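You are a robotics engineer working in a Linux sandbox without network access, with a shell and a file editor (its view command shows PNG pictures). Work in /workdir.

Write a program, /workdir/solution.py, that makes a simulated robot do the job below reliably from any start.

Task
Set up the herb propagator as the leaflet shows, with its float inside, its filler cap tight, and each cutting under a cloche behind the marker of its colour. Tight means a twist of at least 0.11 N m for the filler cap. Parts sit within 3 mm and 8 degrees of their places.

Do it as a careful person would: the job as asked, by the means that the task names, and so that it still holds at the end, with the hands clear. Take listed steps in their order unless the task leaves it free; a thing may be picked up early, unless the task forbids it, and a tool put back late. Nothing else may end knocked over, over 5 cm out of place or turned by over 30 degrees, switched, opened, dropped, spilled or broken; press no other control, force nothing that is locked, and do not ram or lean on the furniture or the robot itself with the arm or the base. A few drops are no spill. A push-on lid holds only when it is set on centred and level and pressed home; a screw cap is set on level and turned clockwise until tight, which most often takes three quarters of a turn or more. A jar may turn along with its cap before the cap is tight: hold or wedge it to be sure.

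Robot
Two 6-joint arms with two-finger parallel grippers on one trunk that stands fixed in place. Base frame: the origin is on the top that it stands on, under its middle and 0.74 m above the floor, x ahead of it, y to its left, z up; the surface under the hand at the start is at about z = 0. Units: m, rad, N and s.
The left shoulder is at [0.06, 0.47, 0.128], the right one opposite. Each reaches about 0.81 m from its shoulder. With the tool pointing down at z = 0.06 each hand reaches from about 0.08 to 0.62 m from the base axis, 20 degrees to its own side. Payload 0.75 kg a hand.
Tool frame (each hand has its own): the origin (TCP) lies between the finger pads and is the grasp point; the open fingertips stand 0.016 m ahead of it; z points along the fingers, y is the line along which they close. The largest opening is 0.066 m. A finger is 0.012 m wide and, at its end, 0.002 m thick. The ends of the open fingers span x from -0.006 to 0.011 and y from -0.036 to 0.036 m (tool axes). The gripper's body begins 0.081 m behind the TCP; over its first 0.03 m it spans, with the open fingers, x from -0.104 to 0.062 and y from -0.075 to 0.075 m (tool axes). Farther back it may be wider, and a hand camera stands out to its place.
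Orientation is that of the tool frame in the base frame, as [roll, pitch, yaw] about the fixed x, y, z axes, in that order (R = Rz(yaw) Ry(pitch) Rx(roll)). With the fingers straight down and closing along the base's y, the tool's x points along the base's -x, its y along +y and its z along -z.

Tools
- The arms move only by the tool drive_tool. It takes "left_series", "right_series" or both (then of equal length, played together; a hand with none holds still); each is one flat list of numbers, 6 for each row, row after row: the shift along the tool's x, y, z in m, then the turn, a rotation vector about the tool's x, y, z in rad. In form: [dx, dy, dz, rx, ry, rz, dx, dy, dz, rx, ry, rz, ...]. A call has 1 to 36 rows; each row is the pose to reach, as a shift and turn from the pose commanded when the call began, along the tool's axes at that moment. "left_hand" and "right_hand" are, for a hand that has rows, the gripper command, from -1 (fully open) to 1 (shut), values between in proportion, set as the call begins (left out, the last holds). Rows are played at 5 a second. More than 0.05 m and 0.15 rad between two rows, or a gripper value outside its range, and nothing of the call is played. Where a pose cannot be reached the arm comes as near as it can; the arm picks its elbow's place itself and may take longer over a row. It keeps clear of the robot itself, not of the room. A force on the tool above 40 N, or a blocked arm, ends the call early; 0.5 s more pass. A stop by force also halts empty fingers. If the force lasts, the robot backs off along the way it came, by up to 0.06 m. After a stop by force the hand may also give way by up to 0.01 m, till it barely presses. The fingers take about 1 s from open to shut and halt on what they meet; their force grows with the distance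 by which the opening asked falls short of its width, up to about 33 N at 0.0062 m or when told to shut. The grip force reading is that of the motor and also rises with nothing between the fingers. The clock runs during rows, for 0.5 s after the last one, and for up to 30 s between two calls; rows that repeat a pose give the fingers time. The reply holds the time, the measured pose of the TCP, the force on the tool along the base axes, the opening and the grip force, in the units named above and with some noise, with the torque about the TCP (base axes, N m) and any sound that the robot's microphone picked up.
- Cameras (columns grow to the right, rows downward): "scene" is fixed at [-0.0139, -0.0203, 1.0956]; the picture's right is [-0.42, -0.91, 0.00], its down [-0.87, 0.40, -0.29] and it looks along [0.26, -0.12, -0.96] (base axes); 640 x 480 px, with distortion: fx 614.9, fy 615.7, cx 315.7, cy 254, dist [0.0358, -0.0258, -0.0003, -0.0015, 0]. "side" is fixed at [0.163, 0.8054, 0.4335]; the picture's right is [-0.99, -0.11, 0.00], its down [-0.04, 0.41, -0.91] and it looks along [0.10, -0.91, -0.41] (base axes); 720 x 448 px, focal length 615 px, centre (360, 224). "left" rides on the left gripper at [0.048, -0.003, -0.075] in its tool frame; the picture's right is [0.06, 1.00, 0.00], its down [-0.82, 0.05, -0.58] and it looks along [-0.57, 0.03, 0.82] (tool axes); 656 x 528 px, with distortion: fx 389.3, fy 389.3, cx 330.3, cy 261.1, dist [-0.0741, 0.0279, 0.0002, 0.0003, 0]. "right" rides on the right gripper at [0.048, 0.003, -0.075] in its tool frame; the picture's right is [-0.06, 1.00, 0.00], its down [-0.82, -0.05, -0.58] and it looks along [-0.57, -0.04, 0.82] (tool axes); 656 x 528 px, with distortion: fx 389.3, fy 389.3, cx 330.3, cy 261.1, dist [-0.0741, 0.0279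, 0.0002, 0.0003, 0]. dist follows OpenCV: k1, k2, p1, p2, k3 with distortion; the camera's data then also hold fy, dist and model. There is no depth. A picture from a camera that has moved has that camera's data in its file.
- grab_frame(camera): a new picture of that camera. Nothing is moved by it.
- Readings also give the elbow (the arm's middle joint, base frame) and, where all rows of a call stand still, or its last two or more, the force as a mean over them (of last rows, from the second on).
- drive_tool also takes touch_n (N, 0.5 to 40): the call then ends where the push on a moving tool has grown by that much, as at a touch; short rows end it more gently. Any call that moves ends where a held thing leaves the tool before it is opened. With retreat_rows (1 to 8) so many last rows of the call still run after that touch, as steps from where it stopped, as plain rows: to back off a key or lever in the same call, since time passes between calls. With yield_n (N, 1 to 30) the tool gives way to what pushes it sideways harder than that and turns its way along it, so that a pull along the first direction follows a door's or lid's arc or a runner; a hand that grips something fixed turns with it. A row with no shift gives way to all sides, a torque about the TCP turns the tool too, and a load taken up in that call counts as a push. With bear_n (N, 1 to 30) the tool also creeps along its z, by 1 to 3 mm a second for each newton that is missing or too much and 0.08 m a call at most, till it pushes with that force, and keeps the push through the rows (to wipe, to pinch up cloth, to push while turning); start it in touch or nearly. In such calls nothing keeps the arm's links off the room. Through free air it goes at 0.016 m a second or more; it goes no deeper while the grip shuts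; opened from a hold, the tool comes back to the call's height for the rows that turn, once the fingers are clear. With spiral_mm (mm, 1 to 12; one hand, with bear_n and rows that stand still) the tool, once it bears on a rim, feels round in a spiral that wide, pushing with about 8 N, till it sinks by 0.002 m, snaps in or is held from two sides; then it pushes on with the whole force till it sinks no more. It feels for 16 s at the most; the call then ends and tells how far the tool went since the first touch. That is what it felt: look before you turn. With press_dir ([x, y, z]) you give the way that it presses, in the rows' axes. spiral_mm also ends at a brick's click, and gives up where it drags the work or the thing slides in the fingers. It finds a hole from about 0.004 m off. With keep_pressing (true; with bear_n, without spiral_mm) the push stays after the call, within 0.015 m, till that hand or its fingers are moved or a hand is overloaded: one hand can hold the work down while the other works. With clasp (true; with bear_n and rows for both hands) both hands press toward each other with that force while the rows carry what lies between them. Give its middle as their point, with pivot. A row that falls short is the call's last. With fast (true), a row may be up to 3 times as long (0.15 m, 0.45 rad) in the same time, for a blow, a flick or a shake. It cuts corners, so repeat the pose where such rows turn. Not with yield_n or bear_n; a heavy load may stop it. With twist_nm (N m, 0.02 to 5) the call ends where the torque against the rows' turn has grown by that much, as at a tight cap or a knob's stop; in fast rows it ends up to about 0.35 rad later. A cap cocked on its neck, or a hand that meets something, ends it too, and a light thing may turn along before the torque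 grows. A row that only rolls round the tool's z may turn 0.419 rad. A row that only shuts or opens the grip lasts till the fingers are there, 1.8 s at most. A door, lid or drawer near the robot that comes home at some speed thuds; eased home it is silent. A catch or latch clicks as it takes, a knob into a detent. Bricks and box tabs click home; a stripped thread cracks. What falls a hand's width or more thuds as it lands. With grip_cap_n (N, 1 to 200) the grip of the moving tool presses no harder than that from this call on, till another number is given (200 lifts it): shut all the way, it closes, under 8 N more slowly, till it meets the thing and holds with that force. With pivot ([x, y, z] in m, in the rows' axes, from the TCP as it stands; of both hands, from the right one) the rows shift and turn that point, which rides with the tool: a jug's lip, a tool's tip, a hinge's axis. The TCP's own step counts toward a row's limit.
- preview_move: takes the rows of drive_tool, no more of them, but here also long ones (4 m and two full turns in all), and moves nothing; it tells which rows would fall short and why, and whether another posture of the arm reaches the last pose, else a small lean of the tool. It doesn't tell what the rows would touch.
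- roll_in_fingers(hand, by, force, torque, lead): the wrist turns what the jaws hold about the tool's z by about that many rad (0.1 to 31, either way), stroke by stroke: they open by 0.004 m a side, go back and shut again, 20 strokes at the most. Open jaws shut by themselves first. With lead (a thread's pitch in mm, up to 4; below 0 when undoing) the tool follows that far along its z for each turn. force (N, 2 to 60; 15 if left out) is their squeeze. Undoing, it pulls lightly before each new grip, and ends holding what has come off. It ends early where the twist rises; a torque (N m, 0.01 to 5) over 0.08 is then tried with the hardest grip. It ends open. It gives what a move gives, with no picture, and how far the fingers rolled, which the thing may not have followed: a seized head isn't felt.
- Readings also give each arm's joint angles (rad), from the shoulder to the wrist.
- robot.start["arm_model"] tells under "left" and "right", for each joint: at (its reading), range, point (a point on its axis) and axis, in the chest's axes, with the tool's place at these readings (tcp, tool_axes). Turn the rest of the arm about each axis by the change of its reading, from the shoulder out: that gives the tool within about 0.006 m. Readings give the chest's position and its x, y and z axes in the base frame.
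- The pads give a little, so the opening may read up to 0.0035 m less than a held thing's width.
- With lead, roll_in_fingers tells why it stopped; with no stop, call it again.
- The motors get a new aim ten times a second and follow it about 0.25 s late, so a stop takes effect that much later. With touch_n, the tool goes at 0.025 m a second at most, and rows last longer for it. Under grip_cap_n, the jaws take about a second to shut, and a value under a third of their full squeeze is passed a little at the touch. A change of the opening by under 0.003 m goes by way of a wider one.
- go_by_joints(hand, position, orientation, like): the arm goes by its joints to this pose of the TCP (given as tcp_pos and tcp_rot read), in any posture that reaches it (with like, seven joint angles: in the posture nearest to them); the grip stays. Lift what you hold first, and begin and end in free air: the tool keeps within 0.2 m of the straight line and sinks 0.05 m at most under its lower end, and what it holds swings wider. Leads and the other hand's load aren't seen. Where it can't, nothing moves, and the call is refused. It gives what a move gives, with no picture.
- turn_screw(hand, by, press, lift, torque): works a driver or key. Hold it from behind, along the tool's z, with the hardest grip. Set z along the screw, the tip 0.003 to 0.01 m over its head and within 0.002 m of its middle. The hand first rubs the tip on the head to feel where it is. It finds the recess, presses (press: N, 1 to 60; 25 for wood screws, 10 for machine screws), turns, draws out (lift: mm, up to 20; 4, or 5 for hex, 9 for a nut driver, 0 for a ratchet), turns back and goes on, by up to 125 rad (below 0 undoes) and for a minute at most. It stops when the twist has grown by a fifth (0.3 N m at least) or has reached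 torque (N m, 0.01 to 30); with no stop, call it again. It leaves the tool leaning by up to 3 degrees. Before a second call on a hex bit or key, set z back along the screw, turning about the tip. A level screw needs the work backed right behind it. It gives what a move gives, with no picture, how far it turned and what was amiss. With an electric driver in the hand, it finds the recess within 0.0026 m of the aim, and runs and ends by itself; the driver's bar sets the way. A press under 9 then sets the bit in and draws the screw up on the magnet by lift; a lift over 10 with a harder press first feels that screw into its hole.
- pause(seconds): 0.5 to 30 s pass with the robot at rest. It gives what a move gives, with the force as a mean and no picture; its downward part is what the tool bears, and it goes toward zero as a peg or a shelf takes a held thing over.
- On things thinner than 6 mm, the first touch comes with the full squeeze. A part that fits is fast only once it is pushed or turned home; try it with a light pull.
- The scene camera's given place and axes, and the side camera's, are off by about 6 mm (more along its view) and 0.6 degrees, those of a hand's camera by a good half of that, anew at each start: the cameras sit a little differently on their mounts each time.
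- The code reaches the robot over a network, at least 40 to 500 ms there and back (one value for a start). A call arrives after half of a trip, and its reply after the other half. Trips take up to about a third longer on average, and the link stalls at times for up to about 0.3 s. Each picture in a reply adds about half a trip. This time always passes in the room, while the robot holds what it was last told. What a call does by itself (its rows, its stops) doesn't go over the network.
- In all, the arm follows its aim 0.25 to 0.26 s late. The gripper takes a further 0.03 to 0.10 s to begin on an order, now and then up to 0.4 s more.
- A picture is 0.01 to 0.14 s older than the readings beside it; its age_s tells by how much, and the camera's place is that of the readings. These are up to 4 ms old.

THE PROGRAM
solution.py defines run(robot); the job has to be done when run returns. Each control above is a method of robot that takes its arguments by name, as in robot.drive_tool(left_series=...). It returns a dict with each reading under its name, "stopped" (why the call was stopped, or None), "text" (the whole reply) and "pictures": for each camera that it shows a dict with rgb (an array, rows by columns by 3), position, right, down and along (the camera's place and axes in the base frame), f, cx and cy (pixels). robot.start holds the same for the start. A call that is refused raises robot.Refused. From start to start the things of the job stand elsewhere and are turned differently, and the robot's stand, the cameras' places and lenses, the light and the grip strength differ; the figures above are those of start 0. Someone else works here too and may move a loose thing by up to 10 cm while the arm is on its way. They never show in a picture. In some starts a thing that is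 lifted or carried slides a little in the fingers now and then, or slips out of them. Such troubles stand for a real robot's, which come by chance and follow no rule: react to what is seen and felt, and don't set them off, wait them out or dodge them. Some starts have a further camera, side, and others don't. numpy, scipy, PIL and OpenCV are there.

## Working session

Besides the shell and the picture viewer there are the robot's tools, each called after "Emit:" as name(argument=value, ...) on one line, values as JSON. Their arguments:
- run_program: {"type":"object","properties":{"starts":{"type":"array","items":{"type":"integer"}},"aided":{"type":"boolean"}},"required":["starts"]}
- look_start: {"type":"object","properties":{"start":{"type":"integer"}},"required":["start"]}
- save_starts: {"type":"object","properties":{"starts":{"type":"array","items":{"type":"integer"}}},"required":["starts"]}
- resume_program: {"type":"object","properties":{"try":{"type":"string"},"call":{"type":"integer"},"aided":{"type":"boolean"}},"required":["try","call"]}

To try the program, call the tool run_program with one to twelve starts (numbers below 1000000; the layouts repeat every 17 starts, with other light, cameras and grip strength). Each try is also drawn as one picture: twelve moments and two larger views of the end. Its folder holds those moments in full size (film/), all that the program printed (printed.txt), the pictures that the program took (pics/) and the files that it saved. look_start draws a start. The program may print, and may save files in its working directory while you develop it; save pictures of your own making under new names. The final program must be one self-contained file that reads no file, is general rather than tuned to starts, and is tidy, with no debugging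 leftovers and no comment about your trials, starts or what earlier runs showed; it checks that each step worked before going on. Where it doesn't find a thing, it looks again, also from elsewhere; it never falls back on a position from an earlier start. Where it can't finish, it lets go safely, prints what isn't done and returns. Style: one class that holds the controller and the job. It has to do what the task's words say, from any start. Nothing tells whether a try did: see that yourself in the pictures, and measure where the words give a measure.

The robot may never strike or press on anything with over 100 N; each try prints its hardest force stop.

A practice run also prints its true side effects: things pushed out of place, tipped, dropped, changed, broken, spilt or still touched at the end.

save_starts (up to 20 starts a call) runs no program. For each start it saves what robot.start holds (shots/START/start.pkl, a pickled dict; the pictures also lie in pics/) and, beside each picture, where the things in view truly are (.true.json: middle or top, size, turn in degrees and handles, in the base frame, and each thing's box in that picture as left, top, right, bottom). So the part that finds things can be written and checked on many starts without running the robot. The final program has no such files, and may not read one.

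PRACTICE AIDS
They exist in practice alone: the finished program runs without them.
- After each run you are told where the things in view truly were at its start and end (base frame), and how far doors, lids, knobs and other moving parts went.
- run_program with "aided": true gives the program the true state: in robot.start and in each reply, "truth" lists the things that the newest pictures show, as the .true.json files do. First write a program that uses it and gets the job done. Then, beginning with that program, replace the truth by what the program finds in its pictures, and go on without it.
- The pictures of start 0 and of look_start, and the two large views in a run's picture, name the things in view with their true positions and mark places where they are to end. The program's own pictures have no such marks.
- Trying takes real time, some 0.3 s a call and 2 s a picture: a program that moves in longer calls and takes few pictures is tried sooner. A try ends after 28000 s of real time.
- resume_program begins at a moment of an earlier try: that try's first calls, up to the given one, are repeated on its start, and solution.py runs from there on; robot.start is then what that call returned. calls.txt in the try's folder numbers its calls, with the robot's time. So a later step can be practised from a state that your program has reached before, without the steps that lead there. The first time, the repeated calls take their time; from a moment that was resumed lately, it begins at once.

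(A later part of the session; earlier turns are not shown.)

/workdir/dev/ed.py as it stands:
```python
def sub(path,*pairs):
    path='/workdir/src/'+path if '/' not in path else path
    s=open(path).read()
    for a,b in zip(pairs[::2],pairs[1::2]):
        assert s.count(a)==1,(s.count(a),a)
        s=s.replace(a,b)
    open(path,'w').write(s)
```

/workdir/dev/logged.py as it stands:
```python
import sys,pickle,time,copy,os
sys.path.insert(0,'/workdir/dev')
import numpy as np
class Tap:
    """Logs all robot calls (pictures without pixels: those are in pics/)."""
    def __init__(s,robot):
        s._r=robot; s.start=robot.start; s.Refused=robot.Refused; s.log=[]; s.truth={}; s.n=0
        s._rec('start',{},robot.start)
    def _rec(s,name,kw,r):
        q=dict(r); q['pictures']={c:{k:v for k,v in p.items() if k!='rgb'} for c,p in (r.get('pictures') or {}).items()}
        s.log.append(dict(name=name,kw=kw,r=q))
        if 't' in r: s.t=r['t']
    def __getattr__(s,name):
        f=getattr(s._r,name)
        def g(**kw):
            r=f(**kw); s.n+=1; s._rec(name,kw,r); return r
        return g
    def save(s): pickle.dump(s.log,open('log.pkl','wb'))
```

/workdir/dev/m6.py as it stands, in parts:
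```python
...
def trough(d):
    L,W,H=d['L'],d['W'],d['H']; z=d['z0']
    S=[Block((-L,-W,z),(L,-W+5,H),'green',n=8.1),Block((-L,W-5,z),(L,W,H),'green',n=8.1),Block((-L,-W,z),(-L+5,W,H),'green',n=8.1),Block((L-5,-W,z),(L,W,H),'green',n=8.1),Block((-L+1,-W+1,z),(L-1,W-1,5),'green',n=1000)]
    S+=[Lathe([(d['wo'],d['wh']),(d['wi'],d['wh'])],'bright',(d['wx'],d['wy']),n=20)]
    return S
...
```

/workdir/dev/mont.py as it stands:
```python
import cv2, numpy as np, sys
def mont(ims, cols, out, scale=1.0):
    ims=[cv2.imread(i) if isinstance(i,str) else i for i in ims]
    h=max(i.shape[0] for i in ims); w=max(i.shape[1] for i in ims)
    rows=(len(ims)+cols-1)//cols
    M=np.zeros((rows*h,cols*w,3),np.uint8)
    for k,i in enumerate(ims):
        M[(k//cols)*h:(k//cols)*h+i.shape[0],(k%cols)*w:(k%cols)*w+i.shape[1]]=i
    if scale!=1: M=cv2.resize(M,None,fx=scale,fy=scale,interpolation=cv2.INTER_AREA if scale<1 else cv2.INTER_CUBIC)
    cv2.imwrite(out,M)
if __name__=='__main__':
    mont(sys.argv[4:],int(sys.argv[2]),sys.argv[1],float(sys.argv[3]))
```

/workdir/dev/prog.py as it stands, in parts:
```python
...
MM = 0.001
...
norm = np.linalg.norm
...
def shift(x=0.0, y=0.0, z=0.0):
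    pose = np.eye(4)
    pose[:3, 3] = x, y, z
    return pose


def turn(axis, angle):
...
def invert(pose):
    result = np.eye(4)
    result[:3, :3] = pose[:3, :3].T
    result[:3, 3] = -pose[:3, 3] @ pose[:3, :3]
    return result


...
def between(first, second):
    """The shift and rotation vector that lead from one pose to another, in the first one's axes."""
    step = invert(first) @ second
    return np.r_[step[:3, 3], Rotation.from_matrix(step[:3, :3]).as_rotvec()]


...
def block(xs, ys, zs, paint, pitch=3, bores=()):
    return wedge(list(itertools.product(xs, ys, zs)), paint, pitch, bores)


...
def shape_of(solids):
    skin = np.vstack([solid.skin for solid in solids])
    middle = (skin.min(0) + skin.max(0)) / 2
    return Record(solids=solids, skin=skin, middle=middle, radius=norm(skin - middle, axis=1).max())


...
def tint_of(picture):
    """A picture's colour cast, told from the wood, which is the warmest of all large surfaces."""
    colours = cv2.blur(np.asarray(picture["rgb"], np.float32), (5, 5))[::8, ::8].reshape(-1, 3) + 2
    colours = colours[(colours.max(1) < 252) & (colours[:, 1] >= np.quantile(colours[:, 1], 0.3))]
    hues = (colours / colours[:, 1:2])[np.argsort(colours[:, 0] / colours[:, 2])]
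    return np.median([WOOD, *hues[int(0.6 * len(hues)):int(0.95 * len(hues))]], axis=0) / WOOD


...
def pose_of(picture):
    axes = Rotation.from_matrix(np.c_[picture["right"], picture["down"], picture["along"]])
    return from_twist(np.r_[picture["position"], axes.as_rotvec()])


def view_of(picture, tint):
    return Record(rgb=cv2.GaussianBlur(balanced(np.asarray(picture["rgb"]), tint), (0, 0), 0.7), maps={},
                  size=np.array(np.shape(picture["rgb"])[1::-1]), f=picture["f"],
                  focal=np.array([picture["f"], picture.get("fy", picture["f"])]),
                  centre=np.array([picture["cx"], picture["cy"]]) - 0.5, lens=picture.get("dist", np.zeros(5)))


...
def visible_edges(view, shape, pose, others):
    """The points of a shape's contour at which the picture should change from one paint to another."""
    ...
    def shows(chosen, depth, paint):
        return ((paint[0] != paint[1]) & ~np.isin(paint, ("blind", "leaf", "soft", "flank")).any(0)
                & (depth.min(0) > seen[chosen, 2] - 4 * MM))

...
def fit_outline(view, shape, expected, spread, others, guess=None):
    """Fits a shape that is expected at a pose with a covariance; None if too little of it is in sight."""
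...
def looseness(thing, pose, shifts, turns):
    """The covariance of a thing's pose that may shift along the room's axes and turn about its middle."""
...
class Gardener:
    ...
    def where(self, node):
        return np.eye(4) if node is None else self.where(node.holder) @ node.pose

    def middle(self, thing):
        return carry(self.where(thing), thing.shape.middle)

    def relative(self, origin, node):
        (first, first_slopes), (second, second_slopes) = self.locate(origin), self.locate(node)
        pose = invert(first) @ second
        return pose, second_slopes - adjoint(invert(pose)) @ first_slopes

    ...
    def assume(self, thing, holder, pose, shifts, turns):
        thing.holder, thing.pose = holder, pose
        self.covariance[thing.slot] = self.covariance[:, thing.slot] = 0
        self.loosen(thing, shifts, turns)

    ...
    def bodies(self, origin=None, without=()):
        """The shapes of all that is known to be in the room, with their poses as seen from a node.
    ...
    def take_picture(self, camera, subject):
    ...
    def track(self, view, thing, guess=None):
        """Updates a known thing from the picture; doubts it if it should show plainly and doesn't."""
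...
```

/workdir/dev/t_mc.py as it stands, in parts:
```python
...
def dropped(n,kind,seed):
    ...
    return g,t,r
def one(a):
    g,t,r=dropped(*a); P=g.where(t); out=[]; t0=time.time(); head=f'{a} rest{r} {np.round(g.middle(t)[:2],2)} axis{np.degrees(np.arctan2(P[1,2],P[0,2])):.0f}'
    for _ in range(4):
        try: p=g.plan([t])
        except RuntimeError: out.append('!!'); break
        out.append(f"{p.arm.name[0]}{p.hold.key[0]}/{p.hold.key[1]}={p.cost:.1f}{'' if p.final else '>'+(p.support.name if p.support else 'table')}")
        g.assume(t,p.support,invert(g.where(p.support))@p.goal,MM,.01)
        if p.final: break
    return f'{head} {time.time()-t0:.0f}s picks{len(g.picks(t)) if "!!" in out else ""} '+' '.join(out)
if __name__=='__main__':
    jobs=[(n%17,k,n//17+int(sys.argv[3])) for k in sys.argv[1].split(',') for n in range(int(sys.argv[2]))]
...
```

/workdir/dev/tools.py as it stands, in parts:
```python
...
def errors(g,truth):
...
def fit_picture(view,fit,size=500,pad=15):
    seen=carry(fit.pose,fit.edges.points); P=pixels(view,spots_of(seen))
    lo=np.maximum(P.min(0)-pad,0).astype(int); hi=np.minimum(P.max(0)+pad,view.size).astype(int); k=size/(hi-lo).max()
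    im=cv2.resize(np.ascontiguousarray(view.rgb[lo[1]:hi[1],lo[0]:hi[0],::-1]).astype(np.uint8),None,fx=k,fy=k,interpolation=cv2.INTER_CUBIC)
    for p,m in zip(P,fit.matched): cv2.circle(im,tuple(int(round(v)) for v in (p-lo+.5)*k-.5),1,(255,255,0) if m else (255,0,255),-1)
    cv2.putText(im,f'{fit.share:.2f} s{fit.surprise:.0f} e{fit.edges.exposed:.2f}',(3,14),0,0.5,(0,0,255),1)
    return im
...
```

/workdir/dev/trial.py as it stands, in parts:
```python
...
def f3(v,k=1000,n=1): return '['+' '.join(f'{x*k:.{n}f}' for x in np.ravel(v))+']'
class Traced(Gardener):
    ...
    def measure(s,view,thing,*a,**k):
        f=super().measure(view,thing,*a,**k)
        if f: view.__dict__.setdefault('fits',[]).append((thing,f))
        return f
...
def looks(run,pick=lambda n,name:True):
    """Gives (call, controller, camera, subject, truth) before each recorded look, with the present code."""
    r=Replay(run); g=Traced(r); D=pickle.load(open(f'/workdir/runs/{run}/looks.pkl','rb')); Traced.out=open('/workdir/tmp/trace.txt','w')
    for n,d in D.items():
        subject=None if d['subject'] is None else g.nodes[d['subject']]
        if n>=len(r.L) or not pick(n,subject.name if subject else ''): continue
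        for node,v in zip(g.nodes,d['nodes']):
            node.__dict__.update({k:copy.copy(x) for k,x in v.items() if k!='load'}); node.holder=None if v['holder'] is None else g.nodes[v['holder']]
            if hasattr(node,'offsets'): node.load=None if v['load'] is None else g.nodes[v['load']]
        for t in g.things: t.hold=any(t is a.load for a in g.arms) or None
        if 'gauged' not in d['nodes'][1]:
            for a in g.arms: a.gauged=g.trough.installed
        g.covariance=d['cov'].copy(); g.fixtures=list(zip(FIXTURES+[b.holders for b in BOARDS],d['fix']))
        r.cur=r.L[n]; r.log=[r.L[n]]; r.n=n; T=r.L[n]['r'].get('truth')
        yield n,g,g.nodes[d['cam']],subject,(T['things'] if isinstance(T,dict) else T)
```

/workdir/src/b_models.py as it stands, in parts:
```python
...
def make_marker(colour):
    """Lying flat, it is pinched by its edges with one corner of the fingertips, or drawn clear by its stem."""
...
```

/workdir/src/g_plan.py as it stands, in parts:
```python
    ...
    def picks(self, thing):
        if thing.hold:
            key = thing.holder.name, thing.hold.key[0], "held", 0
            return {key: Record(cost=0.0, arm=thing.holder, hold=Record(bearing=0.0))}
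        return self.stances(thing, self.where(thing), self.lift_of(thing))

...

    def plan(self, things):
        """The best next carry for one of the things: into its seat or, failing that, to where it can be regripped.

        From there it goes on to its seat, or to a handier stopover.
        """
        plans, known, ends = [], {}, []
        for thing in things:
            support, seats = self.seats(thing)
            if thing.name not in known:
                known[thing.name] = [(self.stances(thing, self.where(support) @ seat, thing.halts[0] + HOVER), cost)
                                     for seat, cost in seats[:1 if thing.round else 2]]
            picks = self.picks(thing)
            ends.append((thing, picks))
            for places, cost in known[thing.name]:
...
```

```bash
cd /workdir && sed -n 520,800p dev/prog.py
```

```text
def tint_of(picture):
    """A picture's colour cast, told from the wood, which is the warmest of all large surfaces."""
    colours = cv2.blur(np.asarray(picture["rgb"], np.float32), (5, 5))[::8, ::8].reshape(-1, 3) + 2
    colours = colours[(colours.max(1) < 252) & (colours[:, 1] >= np.quantile(colours[:, 1], 0.3))]
    hues = (colours / colours[:, 1:2])[np.argsort(colours[:, 0] / colours[:, 2])]
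    return np.median([WOOD, *hues[int(0.6 * len(hues)):int(0.95 * len(hues))]], axis=0) / WOOD


def balanced(rgb, tint):
    """Takes a cast out of a picture. A channel that was cut off is guessed from the other two."""
    r, g, b = np.moveaxis(np.minimum(rgb / tint, 255), -1, 0)
    b = np.maximum(b, (rgb[..., 2] > 250) * g)
    r = np.maximum(r, (rgb[..., 0] > 250) * np.minimum(1.25 * g, 2 * g - b))
    return np.float32(np.minimum(np.dstack([r, g, b]), 255))


def pose_of(picture):
    axes = Rotation.from_matrix(np.c_[picture["right"], picture["down"], picture["along"]])
    return from_twist(np.r_[picture["position"], axes.as_rotvec()])


def view_of(picture, tint):
    return Record(rgb=cv2.GaussianBlur(balanced(np.asarray(picture["rgb"]), tint), (0, 0), 0.7), maps={},
                  size=np.array(np.shape(picture["rgb"])[1::-1]), f=picture["f"],
                  focal=np.array([picture["f"], picture.get("fy", picture["f"])]),
                  centre=np.array([picture["cx"], picture["cy"]]) - 0.5, lens=picture.get("dist", np.zeros(5)))


def paint_map(view, paint):
    if paint not in view.maps:
        view.maps[paint] = likeness(view.rgb, paint).astype(np.float32)
    return view.maps[paint]


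def spots_of(points):
    return points[..., :2] / np.maximum(points[..., 2:], 1e-3)


def pixels(view, spots):
    x, y = spots[..., 0], spots[..., 1]
    k1, k2, p1, p2, k3 = view.lens
    square = np.minimum(x * x + y * y, 2.0)
    gain = 1 + square * (k1 + square * (k2 + square * k3))
    skew = np.clip(2 * (p1 * y + p2 * x), -0.1, 0.1)
    bent = np.stack([x * (gain + skew) + p2 * square, y * (gain + skew) + p1 * square], -1)
    return bent * view.focal + view.centre


def sample(image, at):
    return cv2.remap(image, at.astype(np.float32), None, cv2.INTER_LINEAR, borderMode=cv2.BORDER_REPLICATE)


def in_frame(view, at, margin=3):
    return ((at > margin) & (at < view.size - 1 - margin)).all(-1)


def uncovered(view, bodies, paints):
    """A picture that is 0 where the bodies' solids of these paints show, and 1 elsewhere."""
    mask = np.ones(view.size[::-1], np.uint8)
    for shape, pose in bodies:
        for solid in (solid for solid in shape.solids if solid.paint in paints):
            points = carry(pose, solid.skin)
            points = points[points[:, 2] > 0.01]
            if len(points) > 3:
                cv2.fillConvexPoly(mask, cv2.convexHull(pixels(view, spots_of(points)).astype(np.int32)), 0)
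    mask[[0, -1]] = mask[:, [0, -1]] = 0
    return cv2.erode(mask, np.ones((5, 5), np.uint8)).astype(np.float32)


def visible_edges(view, shape, pose, others):
    """The points of a shape's contour at which the picture should change from one paint to another."""
    points, tangents = joined([contour(solid, invert(pose)[:3, 3]) for solid in shape.solids])
    seen, tangents = carry(pose, points), tangents @ pose[:3, :3].T
    spots = spots_of(seen)
    along = tangents[:, :2] - spots * tangents[:, 2:]
    normals = unit(along[:, ::-1] * [1, -1])

    def sides(bodies, chosen):
        nudge = normals[chosen] * 0.2 / view.f
        found = cast(bodies, np.r_[spots[chosen] - nudge, spots[chosen] + nudge])
        return [column.reshape(2, -1) for column in found]

    def shows(chosen, depth, paint):
        return ((paint[0] != paint[1]) & ~np.isin(paint, ("blind", "leaf", "soft", "flank")).any(0)
                & (depth.min(0) > seen[chosen, 2] - 4 * MM))

    chosen = np.flatnonzero((seen[:, 2] > 0.02) & (norm(along, axis=1) > 0.25))
    depth, paint = sides([(shape, pose)], chosen)
    keep = shows(chosen, depth, paint)
    whole = max(keep.sum(), 1)
    keep &= in_frame(view, pixels(view, spots[chosen]))
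    chosen, depth, paint = chosen[keep], depth[:, keep], paint[:, keep]
    other_depth, other_paint = sides(others, chosen)
    other_paint[(other_paint == "blind") & (other_depth > seen[chosen, 2] + 0.02)] = ""
    other_paint[other_paint == "rim"] = "green"
    other_depth += 2 * MM
    depth, paint = np.minimum(depth, other_depth), np.where(other_depth < depth, other_paint, paint)
    paint[(paint == "white") & (paint[::-1] == "glass")] = "warm"
    keep = shows(chosen, depth, paint)
    chosen = chosen[keep]
    return Record(points=points[chosen], spots=spots[chosen], normals=normals[chosen], paints=paint[:, keep],
                  exposed=len(chosen) / whole)


def sidedness(view, edges, at):
    """For each edge, how much more the pixels in its row of `at` look like its first side than its second."""
    signs = {paint: (edges.paints[0] == paint) * 1.0 - (edges.paints[1] == paint) for paint in np.unique(edges.paints)}
    return sum(sign[:, None] * sample(paint_map(view, paint), at) for paint, sign in signs.items())


def slide_edges(view, edges, pose, reach):
    """Shifts a pose by up to `reach` pixels so as to set most edges on a fitting change of colour."""
    seen = carry(pose, edges.points)
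    steps = np.linspace(-reach, reach, min(2 * int(reach) + 1, 35))
    shifts = np.array(list(itertools.product(steps, steps)))
    votes = 0
    for across in np.array([1.2, 1.5 + reach / 12]) / view.f:
        first, second = [sidedness(view, edges, pixels(view, spots_of(seen) + edges.normals * side)[:, None] + shifts)
                         for side in (-across, across)]
        votes = votes + np.clip(first - second, -0.1, 0.3).mean(0)
    votes *= 1 - 0.15 * (shifts ** 2).sum(1) / reach ** 2
    return votes.max(), shift(*shifts[votes.argmax()] * seen[:, 2].mean() / view.f) @ pose


def find_edges(view, edges, reach):
    """How many pixels along its normal each edge shows in the picture, and whether it does."""
    steps = np.arange(-reach - 3.0, reach + 4)
    at = pixels(view, edges.spots[:, None] + edges.normals[:, None] * steps[:, None] / view.f)
    fitting = sidedness(view, edges, at)
    contrast = (fitting[:, :-6] + fitting[:, 1:-5] - fitting[:, 5:-1] - fitting[:, 6:]) / 2
    colours = sample(view.rgb, at)
    slope = norm(colours[:, 3:-1] - colours[:, 1:-3], axis=2)
    before, here, after, steps = slope[:, :-2], slope[:, 1:-1], slope[:, 2:], steps[3:-3]
    wooden = np.isin(edges.paints, ("wood", "bright")).any(0)[:, None]
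    contrast = np.maximum(contrast, wooden * 0.2 * ramp(here, 10, 30))
    score = np.minimum(contrast, 0.6) * np.sqrt(np.minimum(here, 60))
    faintest = np.where((edges.paints == "yellow").any(0), 10, 4)[:, None]
    score *= (here >= before) & (here > after) & (here > faintest) & (contrast > 0.06)
    score *= np.exp(-0.5 * (steps / (0.7 * reach + 0.5)) ** 2)
    best = np.arange(len(score)), score.argmax(1)
    bend = np.minimum(before[best] - 2 * here[best] + after[best], -1e-6)
    return steps[best[1]] + 0.5 * (before[best] - after[best]) / bend, score[best] > 0


def veiled(view, shape, edges):
    """Which edges of a shape are hidden by glare on its glass, by its own leaves or by the sheen on its top."""
    def beside(paint, gap):
        at = pixels(view, edges.spots[:, None] + edges.normals[:, None] * np.c_[[-gap, gap]] / view.f)
        return sample(paint_map(view, paint), at)

    paints = {solid.paint for solid in shape.solids}
    if "glass" in paints:
        return beside("glare", 1.5).min(1) > 0.9
    if paints <= set(STATIONS):
        return (beside("sheen", 2.5).max(1) > 0.5) & (edges.points[:, 2] > shape.skin[:, 2].max() - 0.1 * MM)
    return beside("leaf" if "leaf" in paints else "", 1.5).max(1) > 0.5


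def snap_outline(view, shape, pose, expected, prior, others, reach):
    """Moves a shape from a pose before the camera until its edges lie on the picture's nearby ones."""
    for span in [span for span in (16, 10, 6, 4) if span <= reach] + [3, 3]:
        edges = visible_edges(view, shape, pose, others)
        if len(edges.points) < 12:
            return None
        (offset, found), hidden = find_edges(view, edges, span), veiled(view, shape, edges)
        found &= ~hidden
        target = (edges.spots * edges.normals).sum(1) + offset / view.f
        for scale in np.array([2, 2, 1, 1]) * max(span / 5, 0.7):
            seen = carry(pose, edges.points)
            level = (spots_of(seen) * edges.normals).sum(1)
            miss = (target - level) * view.f
            pull = (np.c_[edges.normals, -level] / seen[:, 2:] * view.f) @ pose[:3, :3]
            slopes = np.c_[pull, np.cross(edges.points, pull)]
            weight = found / (1 + (miss / scale) ** 2) ** 2 / (2 * scale) ** 2
            information = slopes.T @ (slopes * weight[:, None])
            push = slopes.T @ (weight * miss) - prior @ between(expected, pose)
            pose = pose @ from_twist(np.linalg.solve(information + prior, push))
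    change = between(expected, pose)
    matched = found & (np.abs(miss) < max(1.2, 0.5 * MM * view.f / seen[:, 2].mean()))
    return Record(pose=pose, information=information, evidence=(information + prior) @ change, edges=edges,
                  surprise=change @ prior @ change, matched=matched, share=matched.mean() / (1 - 0.7 * hidden.mean()))


def fit_outline(view, shape, expected, spread, others, guess=None):
    """Fits a shape that is expected at a pose with a covariance; None if too little of it is in sight."""
    reaches = [4]
    if guess is None:
        middle = carry(expected, shape.middle)
        lever, scale = adjoint(invert(shift(*middle)) @ expected), view.f / max(middle[2], 0.06)
        variances = np.diag(lever @ spread @ lever.T)
        slack, swing = scale * np.sqrt([9 * variances[:2].max(), 4 * variances[3:].max() * shape.radius ** 2])
        guess, edges = expected, visible_edges(view, shape, expected, others)
        if len(edges.points) < 12:
            return None
        if slack > 3:
            spin = 2 * np.sqrt(spread[5, 5])
            count = min(int(spin * shape.radius * scale / 3), 7)
            poses = [expected @ shift(*shape.middle) @ turn("z", spin * i / max(count, 1)) @ shift(*-shape.middle)
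                     for i in range(-count, count + 1)]
            guess = max((slide_edges(view, edges, pose, min(slack, 70)) for pose in poses), key=first_of)[1]
        if swing > 2:
            reaches.append(4 + swing)
    fits = [snap_outline(view, shape, guess, expected, np.linalg.inv(spread), others, reach) for reach in reaches]
    return max(filter(None, fits), key=lambda fit: fit.share - 0.005 * fit.surprise, default=None)


def fit_noise(view, fit, flaw):
    """The covariance that blur, glare and flaws of the model leave in a fitted pose."""
    middle = fit.edges.points.mean(0)
    sight = middle - invert(fit.pose)[:3, 3]
    size = 2 * norm(fit.edges.points - middle, axis=1).mean()
    flaw = (0.3 * norm(sight) / view.f + flaw) / fit.share ** 2
    noise = np.diag(np.repeat([flaw, flaw / size + 0.001], 3) ** 2)
    noise[:3, :3] += np.outer(sight, sight) * (flaw / size) ** 2
    lever = adjoint(shift(*middle))
    return lever @ noise @ lever.T


def match_silhouettes(view, thing, poses, free, slack):
    """Slides the thing's silhouette over the picture by up to `slack`, for poses that share a line of sight.

    Returns, for each pose, how well the silhouette fits at best and the spot where its middle then is.
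    """
    middle = carry(poses[0], thing.shape.middle)
    half = 30 if thing.kind in ("deck", "marker", "float") else 16
    pitch = 1.15 * thing.shape.radius * norm(middle) / middle[2] ** 2 / half
    play = int(slack / middle[2] / pitch) + 1
    steps = np.arange(-half - play, half + play + 1) * pitch
    grid = np.stack(np.meshgrid(steps, steps), -1) + spots_of(middle)
    at = pixels(view, grid)
    clear = np.float32(sample(free, at) > 0.5)

    def slide(image, stencil):
        return cv2.matchTemplate(image * clear, stencil, cv2.TM_CCORR)

    patches = {paint: cv2.GaussianBlur(sample(paint_map(view, paint), at), (0, 0), 0.8) for paint in thing.paints}
    results = []
    for pose in poses:
        drawn = cast([(thing.shape, pose)], grid[play:-play, play:-play].reshape(-1, 2))[1].reshape(2 * half + 1, -1)
        window = cv2.dilate(np.float32(drawn != ""), np.ones((13, 13)))
        area, score = slide(clear, window) + 1e-3, 0
        for paint, weight in thing.paints.items():
            stencil = cv2.GaussianBlur(np.float32((drawn == paint) | (drawn == "soft")), (0, 0), 0.8)
            shown, mean = np.maximum(slide(clear, stencil), 0), slide(patches[paint], window) / area
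            spread = np.maximum(slide(clear, stencil ** 2) - shown ** 2 / area, 0.5)
            scatter = np.maximum(slide(patches[paint] ** 2, window) - area * mean ** 2, 0.1)
            common = slide(patches[paint], stencil) - shown * mean
            score = score + (weight * common / np.sqrt(spread * scatter) * ramp(common / spread, 0, 0.25)
                             * ramp(shown / (stencil.sum() + 1e-3), 0.1, 0.8) ** 0.5)
        row, column = np.unravel_index(score.argmax(), score.shape)
        results.append((score[row, column], grid[row + half, column + half]))
    return results


def likely_spots(view, camera, thing, free):
    """The spots of the picture at which the thing's main paint gathers over the table."""
    pitch, height = 4 * MM, carry(thing.rests[0].pose, thing.shape.middle)[2]
    xs, ys = np.meshgrid(np.arange(-0.06, 0.72, pitch), np.arange(-0.72, 0.72, pitch), indexing="ij")
    seen = carry(invert(camera), np.stack([xs, ys, np.full(xs.shape, height)], -1))
    spots = spots_of(seen)
    at = pixels(view, spots)
    clear = sample(free, at) * (seen[..., 2] > 0.05).astype(np.float32)
    paint = sample(paint_map(view, next(iter(thing.paints))), at) * clear
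    size = (0.15 if thing.kind in ("marker", "float") else 0.3) * thing.shape.radius / pitch
    window = (2 * int(4 * size) + 1,) * 2
    ground = cv2.blur(paint, window) / np.maximum(cv2.blur(clear, window), 1e-3)
    heat = cv2.GaussianBlur(paint - ground * clear, (0, 0), size)
    found, least = [], max(0.05, 0.3 * heat.max())
    while len(found) < 6 and heat.max() > least:
        peak = np.unravel_index(heat.argmax(), heat.shape)
        found.append(spots[peak])
        heat[np.hypot(xs - xs[peak], ys - ys[peak]) < thing.shape.radius] = 0
    return found


def on_level(camera, spot, height):
    """Where the line of sight through a spot reaches a height."""
    ray = camera[:3, :3] @ np.r_[spot, 1]
    return camera[:3, 3] + ray * (height - camera[2, 3]) / min(ray[2], -0.05)
```

```bash
cd /workdir/dev && cat > t_raw.py <<'EOF'
from tools import *
def pic(run,n):
    f=glob.glob(f'/workdir/runs/{run}/pics/{n}_*.png')[0]; p=json.load(open(f[:-3]+'json')); p['rgb']=cv2.imread(f)[:,:,::-1]; return p
def tint(run,cam='right'):
    return np.median([tint_of({'rgb':cv2.imread(f)[:,:,::-1]}) for f in sorted(glob.glob(f'/workdir/runs/{run}/pics/*_{cam}.png'))[::4]],axis=0)
ims=[]
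for run,ns,col,P in (('051_start1023',(839,843,847,851,854),'blue',(.218,-.41)),('051_start1018',(970,975,987,990),'red',(.245,-.29))):
    T=tint(run); m=make_marker(col); W=shift(*P,.008)@turn('z',-np.pi/2)
    for n in ns:
        p=pic(run,n); v=view_of(p,T); E=invert(pose_of(p))@W
        f=fit_outline(v,m.shape,E,looseness(m,W,.008,.05),[])
        f2=fit_outline(v,m.shape,f.pose,looseness(m,W,.002,.05),[])
        print(n,round(f.share,2),round(f2.share,2),np.degrees(between(E,f2.pose)[3:]))
        im=np.zeros((340,340,3),np.uint8); a=fit_picture(v,f2,338); im[:a.shape[0],:a.shape[1]]=a; ims.append(im)
ims+= [ims[0]*0]*(-len(ims)%4)
cv2.imwrite('/workdir/tmp/m.png',np.vstack([np.hstack(ims[i:i+4]) for i in range(0,len(ims),4)]))
EOF
timeout 200 python t_raw.py
```

```text
839 0.38 0.39 [ 4.314 -1.466 -1.628]
843 0.52 0.54 [ 0.529 -1.169  0.063]
847 0.39 0.38 [ 1.287 -1.288 -1.005]
851 0.49 0.5 [-1.438 -3.236 -0.221]
854 0.44 0.45 [ 0.729 -1.037 -0.842]
970 0.82 0.81 [-5.171  0.594 -2.121]
975 0.63 0.66 [-2.038  0.864 -2.446]
987 0.66 0.84 [-4.827  0.825 -1.825]
990 0.67 0.67 [-2.564 -0.582 -2.241]
```

View /workdir/tmp/m.png

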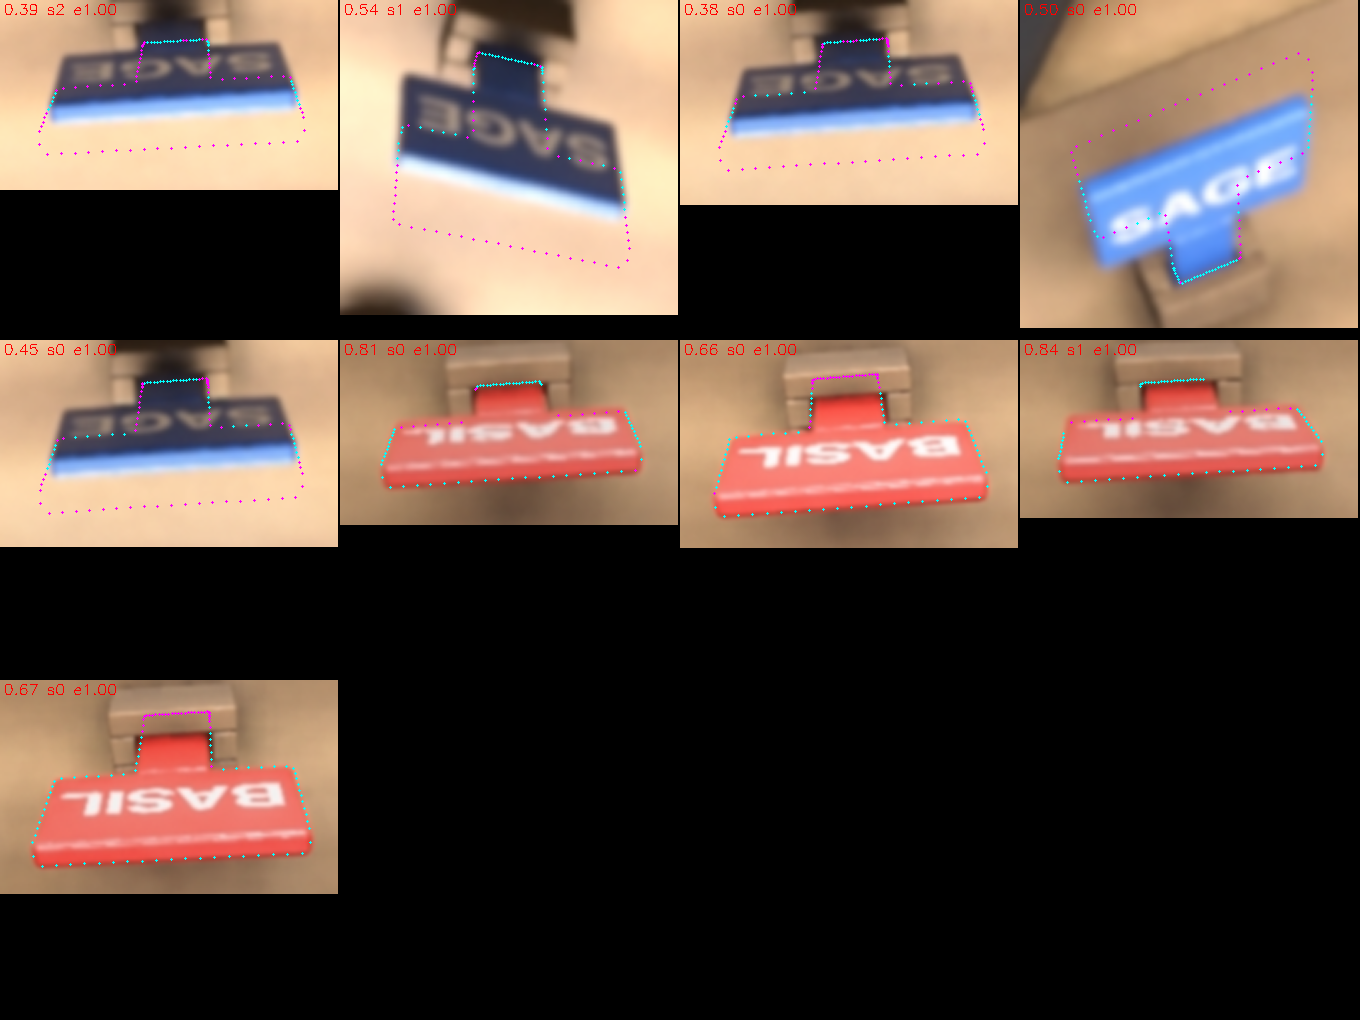

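```bash
cd /workdir/dev && ls -d ../runs/04[2-9]*/looks.pkl ../runs/050*/looks.pkl | cut -d/ -f3 | tr '\n' ' '; python - <<'EOF'
import re
s=open('trial.py').read()
if 'np.pad' not in s:
    s=s.replace("g.covariance=d['cov'].copy();","g.covariance=np.pad(d['cov'],(0,6*len(g.nodes)-len(d['cov'])));")
    open('trial.py','w').write(s)
EOF
cat > t_slot.py <<'EOF'
from trial import *
import multiprocessing as mp
def one(run):
    out=[]
    try:
      for n,g,cam,sub,T in looks(run,lambda n,name:'marker' in name):
        if sub.hold or sub.holder or sub.carried or not g.trough.installed or not sub.found: continue
        v=g.take_picture(cam,sub); E=g.relative(cam,sub)[0]
        e=visible_edges(v,sub.shape,E,g.bodies(cam,[sub])); tip=int((e.points[:,2]<.002).sum())
        f=g.measure(v,sub); m=g.middle(sub); c=sub.confirmed
        g.track(v,sub); i=[t is sub for t in g.things].index(True); Er=errors(g,T or [])
        fs=[f_.share for t,f_ in v.__dict__.get('fits',[]) if t is sub]
        out.append((run,n,sub.colour,tip,f and round(f.share,2),round(max(fs,default=0),2),c,v.shows(sub),round(norm(g.middle(sub)-m)*1e3,1),i in Er and (f3(Er[i][0]),round(Er[i][1]))))
    except Exception as e: print(run,repr(e))
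    return out
if __name__=='__main__':
    runs=[f.split('/')[3] for p in sys.argv[1:] for f in sorted(glob.glob(f'/workdir/runs/{p}*/looks.pkl'))]
    with mp.Pool(2) as p: R=sum(p.map(one,runs),[])
    print(len(R),'looks; tip visible',sum(r[3]>0 for r in R),'not shown',sum(not r[7] for r in R),'mean share',np.mean([r[4] or 0 for r in R]))
    for r in R:
        if r[3]>5 or not r[7] or r[8]>4: print(*r)
EOF
timeout 560 python t_slot.py 044 045 046 049
```

```text
042_start133 044_start139 045_start170 045_start172 045_start173 045_start175 045_start177 045_start181 045_start182 045_start185 046_start154 046_start157 046_start159 046_start161 046_start162 046_start163 046_start166 046_start167 046_start169 046_start175 049_start1009 049_start1014 049_start147 049_start167 049_start169 049_start181 050_start1014 214 looks; tip visible 51 not shown 28 mean share 0.7099065420560748
045_start170 734 blue 0 0.29 0.96 True True 10.1 ('[-0.0 -1.5 0.8]', 0)
045_start170 737 blue 9 0.35 0.86 True True 10.5 ('[0.6 -1.3 0.4]', 1)
045_start173 855 blue 0 0.39 0.86 True True 4.3 ('[0.3 -1.4 -0.7]', 2)
045_start175 211 yellow 33 0.01 0.67 False True 27.0 ('[-2.7 -1.5 10.6]', 1)
045_start175 213 yellow 13 0.13 0.93 False True 5.8 ('[-6.3 -4.9 5.6]', 1)
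045_start175 495 yellow 36 0.0 0.05 False False 0.0 ('[51.5 -129.1 -12.2]', 127)
045_start175 797 yellow 27 0.07 0.42 False False 0.0 ('[-2.3 -115.1 -0.4]', 0)
045_start175 799 yellow 10 0.85 0.94 False True 4.8 ('[-5.6 -4.0 3.6]', 1)
045_start175 831 yellow 14 0.66 0.82 False True 5.3 ('[-6.5 -2.3 3.2]', 0)
045_start175 846 yellow 28 0.31 0.62 False False 0.0 ('[1.9 -106.2 -0.4]', 0)
045_start175 848 yellow 7 0.76 0.91 False True 2.1 ('[-6.3 -3.3 2.7]', 1)
045_start175 925 yellow 27 0.06 0.33 False False 0.0 ('[13.2 -81.8 -28.3]', 90)
045_start175 933 yellow 0 0.07 0.37 False False 0.0 ('[0.9 -109.5 -0.4]', 0)
045_start175 935 yellow 0 0.22 0.6 False False 0.0 ('[0.9 -109.4 -0.4]', 0)
045_start175 937 yellow 0 0.09 0.42 False False 0.0 ('[1.0 -109.4 -0.4]', 0)
045_start175 969 yellow 28 0.03 0.47 False False 0.0 ('[29.8 -79.6 -0.3]', -5)
045_start175 971 yellow 27 0.09 0.64 False False 0.0 ('[28.9 -82.8 -12.1]', 128)
045_start175 973 yellow 27 0.11 0.36 False False 0.0 ('[-16.6 24.9 -13.0]', 68)
045_start175 979 yellow 33 0.43 0.91 False True 6.0 ('[-7.3 -3.9 -2.4]', 10)
045_start175 983 yellow 33 0.19 0.48 False False 0.0 ('[-2.0 -108.7 -0.3]', -2)
045_start175 987 blue 27 0.6 0.82 False True 7.0 ('[-9.2 -0.5 1.2]', 5)
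045_start175 991 yellow 30 0.03 0.31 False False 0.0 ('[-6.0 -109.5 -12.5]', 41)
045_start175 1010 yellow 31 0.66 0.75 False True 9.9 ('[-3.0 -2.8 5.1]', -4)
045_start175 1014 yellow 33 0.44 0.91 False True 6.2 ('[-7.1 -3.4 -2.5]', 10)
045_start175 1016 yellow 28 0.32 0.82 False True 3.4 ('[-4.0 -3.9 -0.2]', -2)
045_start175 1026 yellow 36 0.43 0.92 False True 4.9 ('[-8.6 -2.8 -1.6]', 12)
045_start175 1030 yellow 36 0.41 0.88 False True 3.8 ('[-3.7 -3.0 -1.6]', -4)
045_start175 1034 blue 34 0.53 0.87 False True 3.5 ('[-8.0 -2.1 1.0]', 5)
045_start175 1055 yellow 36 0.64 0.79 False True 3.7 ('[-2.3 -2.5 2.7]', -2)
045_start175 1057 blue 8 0.81 0.85 False True 2.7 ('[-5.8 -3.6 1.0]', 1)
045_start175 1061 yellow 27 0.14 0.34 False False 0.0 ('[-16.3 21.2 -13.4]', 65)
045_start175 1073 yellow 30 0.2 0.38 False False 0.0 ('[-8.2 -91.4 -28.7]', 85)
045_start175 1077 yellow 31 0.08 0.36 False False 0.0 ('[-7.1 -107.6 -12.9]', 28)
045_start175 1107 red 28 0.32 0.48 False False 0.0 ('[-4.6 -5.3 5.0]', -92)
045_start175 1109 red 29 0.93 0.94 False True 1.3 ('[-5.2 -3.0 0.8]', -1)
045_start175 1113 yellow 20 0.03 0.39 False False 0.0 ('[51.3 -99.7 -11.3]', 130)
045_start175 1117 yellow 33 0.44 0.91 False True 5.4 ('[-7.0 -3.2 -2.8]', 10)
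045_start175 1178 blue 29 0.23 0.79 False True 12.9 ('[-6.7 -2.8 4.3]', 6)
045_start175 1180 yellow 27 0.16 0.29 False False 0.0 ('[-16.7 29.7 -13.0]', 64)
045_start175 1184 yellow 27 0.42 0.76 False True 2.5 ('[-3.3 -0.8 1.0]', 3)
045_start175 1190 blue 29 0.52 0.86 False True 8.4 ('[-8.3 -1.9 0.6]', 5)
045_start177 197 blue 28 0.0 0.05 False False 0.0 ('[2.8 -86.8 -12.2]', 73)
045_start177 782 blue 27 0.9 0.9 False True 21.0 ('[0.9 0.5 -1.3]', 1)
045_start177 871 blue 0 0.45 0.86 True True 4.2 ('[0.5 0.2 -1.6]', 2)
045_start185 37 red 36 0.32 0.78 False True 23.3 ('[7.5 -1.2 6.9]', 4)
045_start185 519 red 28 0.04 0.23 False False 0.0 ('[83.9 -103.6 -27.2]', 92)
045_start185 557 red 36 0.14 0.59 False False 0.0 ('[5.3 -50.1 -0.3]', 0)
046_start154 153 blue 27 0.0 0.0 False False 0.0 ('[-301.5 496.8 -12.6]', 76)
046_start154 734 blue 0 0.48 0.91 True True 4.3 ('[0.9 -0.5 1.1]', 11)
046_start154 736 blue 0 0.38 0.86 True True 4.1 ('[-2.7 -0.2 -0.9]', 2)
046_start169 87 yellow 0 None 0 False False 0.0 ('[-86.9 217.9 -0.3]', 0)
046_start169 89 yellow 0 None 0 False False 0.0 ('[-86.8 217.9 -0.3]', 0)
046_start169 95 yellow 0 None 0 False False 0.0 ('[-86.6 217.7 -0.3]', 0)
046_start175 38 red 0 0.53 0.81 False True 21.2 ('[-2.8 -6.9 6.6]', 4)
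046_start175 40 red 23 0.39 0.95 False True 22.8 ('[-9.1 -6.6 7.1]', 8)
049_start1009 68 blue 36 0.37 0.82 False True 23.4 ('[2.2 1.3 4.9]', 2)
049_start1009 70 blue 10 0.81 0.89 False True 0.8 ('[4.0 2.8 -0.5]', 1)
049_start1009 202 yellow 14 0.59 0.76 True True 0.4 ('[1.0 2.5 1.0]', 1)
049_start1009 204 yellow 15 0.67 0.78 True True 0.1 ('[1.3 2.7 0.8]', 1)
049_start167 95 red 0 0.39 0.93 True True 10.4 ('[-1.7 -2.6 0.8]', 5)
049_start169 103 red 0 0.27 0.85 True True 8.8 ('[-6.3 0.0 2.6]', 2)
049_start169 116 red 32 0.05 0.59 True False 0.0 ('[2.2 -0.9 12.1]', 34)
049_start169 120 red 27 0.11 0.63 False False 0.0 ('[-5.1 5.6 -12.0]', 73)
049_start169 124 red 18 0.0 0.31 False False 0.0 ('[3.0 41.4 -13.1]', 72)
```

```bash
cd /workdir/dev && cat > t_slot2.py <<'EOF'
"""Close-in looks at packed markers, with the slot's occluder displaced, for both shapes."""
from trial import *
import multiprocessing as mp
def planted(t): return shape_of([t.shape.solids[0], block((-6.1, 6.1), (-1.6, 1.6), (16, 28.3), t.colour, 3)])
def one(run):
    out=[]; real=prog.fit_outline
    for mode in (0,1):
     for off in (0,1):
      for n,g,cam,sub,T in looks(run,lambda n,name:'marker' in name):
        if sub.hold or sub.holder or sub.carried or not g.trough.installed or not sub.found or not sub.confirmed or not T: continue
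        rng=np.random.default_rng(n); d=shift(*rng.normal(0,.004,2)*off)
        g.fixtures=[(s,d@p) for s,p in g.fixtures]; P=planted(sub)
        prog.fit_outline=lambda v,s,*a,**k: real(v,P if mode and s is sub.shape else s,*a,**k)
        v=g.take_picture(cam,sub); m=g.middle(sub)
        g.track(v,sub); i=[t is sub for t in g.things].index(True); Er=errors(g,T)
        if i in Er: out.append((mode,off,run,n,v.shows(sub),norm(g.middle(sub)-m)*1e3,norm(Er[i][0])*1e3,abs(Er[i][1])))
    prog.fit_outline=real
    return out
if __name__=='__main__':
    runs=[f.split('/')[3] for p in sys.argv[1:] for f in sorted(glob.glob(f'/workdir/runs/{p}*/looks.pkl'))]
    with mp.Pool(2) as p: R=sum(p.map(one,runs,1),[])
    for mode in (0,1):
      for off in (0,1):
        A=np.array([r[4:] for r in R if r[:2]==(mode,off)],float)
        print('planted',mode,'off',off,len(A),'not shown',int((A[:,0]==0).sum()),'jump>8',int((A[:,1]>8).sum()),'err mean %.2f'%A[:,2].mean(),'>5:',int((A[:,2]>5).sum()),'tilt mean %.1f'%A[:,3].mean(),'>8:',int((A[:,3]>8).sum()))
EOF
timeout 570 python t_slot2.py 044 045 046 049
```

```text
(no output)
```

```bash
cd /workdir/dev && cp prog.py /workdir/tmp/prog_eval.py && (OMP_NUM_THREADS=1 OPENBLAS_NUM_THREADS=1 timeout 1500 python t_slot2.py 045_start170 045_start173 045_start177 046_start154 046_start157 046_start161 049_start16 > ../tmp/slot2.txt 2>&1 &) ; sleep 5; grep -n "def foremost" -B2 -A60 ../src/g_plan.py | tail -25; uptime
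```

```text
121-            ends.append((thing, picks))
122-            for places, cost in known[thing.name]:
123-                plans += self.carries(thing, picks, places, support, cost + (thing.misses if thing.hold else 0))
124-        for thing, picks in ends:
125-            least, goals = min(map(cost_of, picks.values()), default=np.inf), list(known[thing.name])
126-            for count, (stand, poses) in enumerate(self.stopovers(thing)):
127-                if min(map(cost_of, plans), default=np.inf) <= least + 4 + count / 2:
128-                    break
129-                for pose in poses:
130-                    midway = self.stances(thing, pose, 0.03)
131-                    onward = [carry_.cost + 1.5 for places, cost in goals
132-                              for carry_ in self.carries(thing, midway, places, support, cost)]
133-                    if onward:
134-                        goals.append((midway, min(onward)))
135-                        plans += self.carries(thing, picks, midway, stand, min(onward), final=False)
136-        if not plans:
137-            for thing in things:
138-                thing.confirmed, thing.judged = bool(thing.hold), False
139-            raise RuntimeError(f"no hand can bring the {things[0].name} to its place")
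140-        return min(plans, key=cost_of)
141-
142-    @staticmethod
143-    def lift_of(thing):
144-        return max(0.03, thing.halts[0] + 5 * MM if thing.holder else 0)
145-
 09:23:06 up 20:01,  0 users,  load average: 2.54, 2.80, 2.75
```

```bash
cd /workdir/dev && python - <<'EOF'
from ed import sub
sub('g_plan.py',
'''    def plan(self, things):
        """The best next carry for one of the things: into its seat or, failing that, to where it can be regripped.

        From there it goes on to its seat, or to a handier stopover.
        """
''','''    def best_carry(self, things, aside=False):
        """The best next carry for one of the things, or None.

        It leads into the seat or, failing that or where the thing is only to go `aside`, to a stopover.
        From there the thing can go on to its seat, or to a handier stopover.
        """
''',
'''            for places, cost in known[thing.name]:
                plans +=''','''            for places, cost in [] if aside else known[thing.name]:
                plans +=''',
'''        if not plans:
            for thing in things:
                thing.confirmed, thing.judged = bool(thing.hold), False
            raise RuntimeError(f"no hand can bring the {things[0].name} to its place")
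        return min(plans, key=cost_of)
''','''        return min(plans, key=cost_of, default=None)

    def make_room(self, thing):
        """If loose parts hem one in, a carry for the nearest of them: aside, unless its own turn has come."""
        def gap(other):
            return norm(self.middle(other) - self.middle(thing)) - other.shape.radius

        near = [other for other in sorted(self.things, key=gap)
                if other is not thing and other.found and other.grips and not other.installed and gap(other) < 0.08]
        for other in near:
            other.found = False
        hemmed_in = near and not thing.hold and self.best_carry([thing])
        for other in near:
            other.found = True
        plans = (self.best_carry([other], aside=other.kind != thing.kind) for other in near if hemmed_in)
        return next(filter(None, plans), None)

    def plan(self, things):
        if plan := self.best_carry(things) or self.make_room(things[0]):
            return plan
        for thing in things:
            thing.confirmed, thing.judged = bool(thing.hold), False
        raise RuntimeError(f"no hand can bring the {things[0].name} to its place")
''')
s=open('t_mc.py').read()
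a=s.index('def one(a)'); b=s.index("if __name__")
s=s[:a]+'''def one(a):
    g,t,r=dropped(*a); P=g.where(t); out=[]; t0=time.time(); head=f'{a} rest{r} {np.round(g.middle(t)[:2],2)} axis{np.degrees(np.arctan2(P[1,2],P[0,2])):.0f}'
    for _ in range(6):
        try: p=g.plan([t])
        except RuntimeError: out.append('!!'); break
        out.append(f"{'' if p.thing is t else '*'+p.thing.name+':'}{p.arm.name[0]}{p.hold.key[0]}/{p.hold.key[1]}={p.cost:.1f}{'' if p.final else '>'+(p.support.name if p.support else 'table')}")
        g.assume(p.thing,p.support,invert(g.where(p.support))@p.goal,MM,.01); p.thing.installed=p.final
        if t.installed: break
    return f'{head} {time.time()-t0:.0f}s picks{len(g.picks(t)) if "!!" in out else ""} '+' '.join(out)
'''+s[b:]
open('t_mc.py','w').write(s)
EOF
sleep 120; cat ../tmp/slot2.txt; pgrep -f t_slot2 | wc -l
```

```text
4
```

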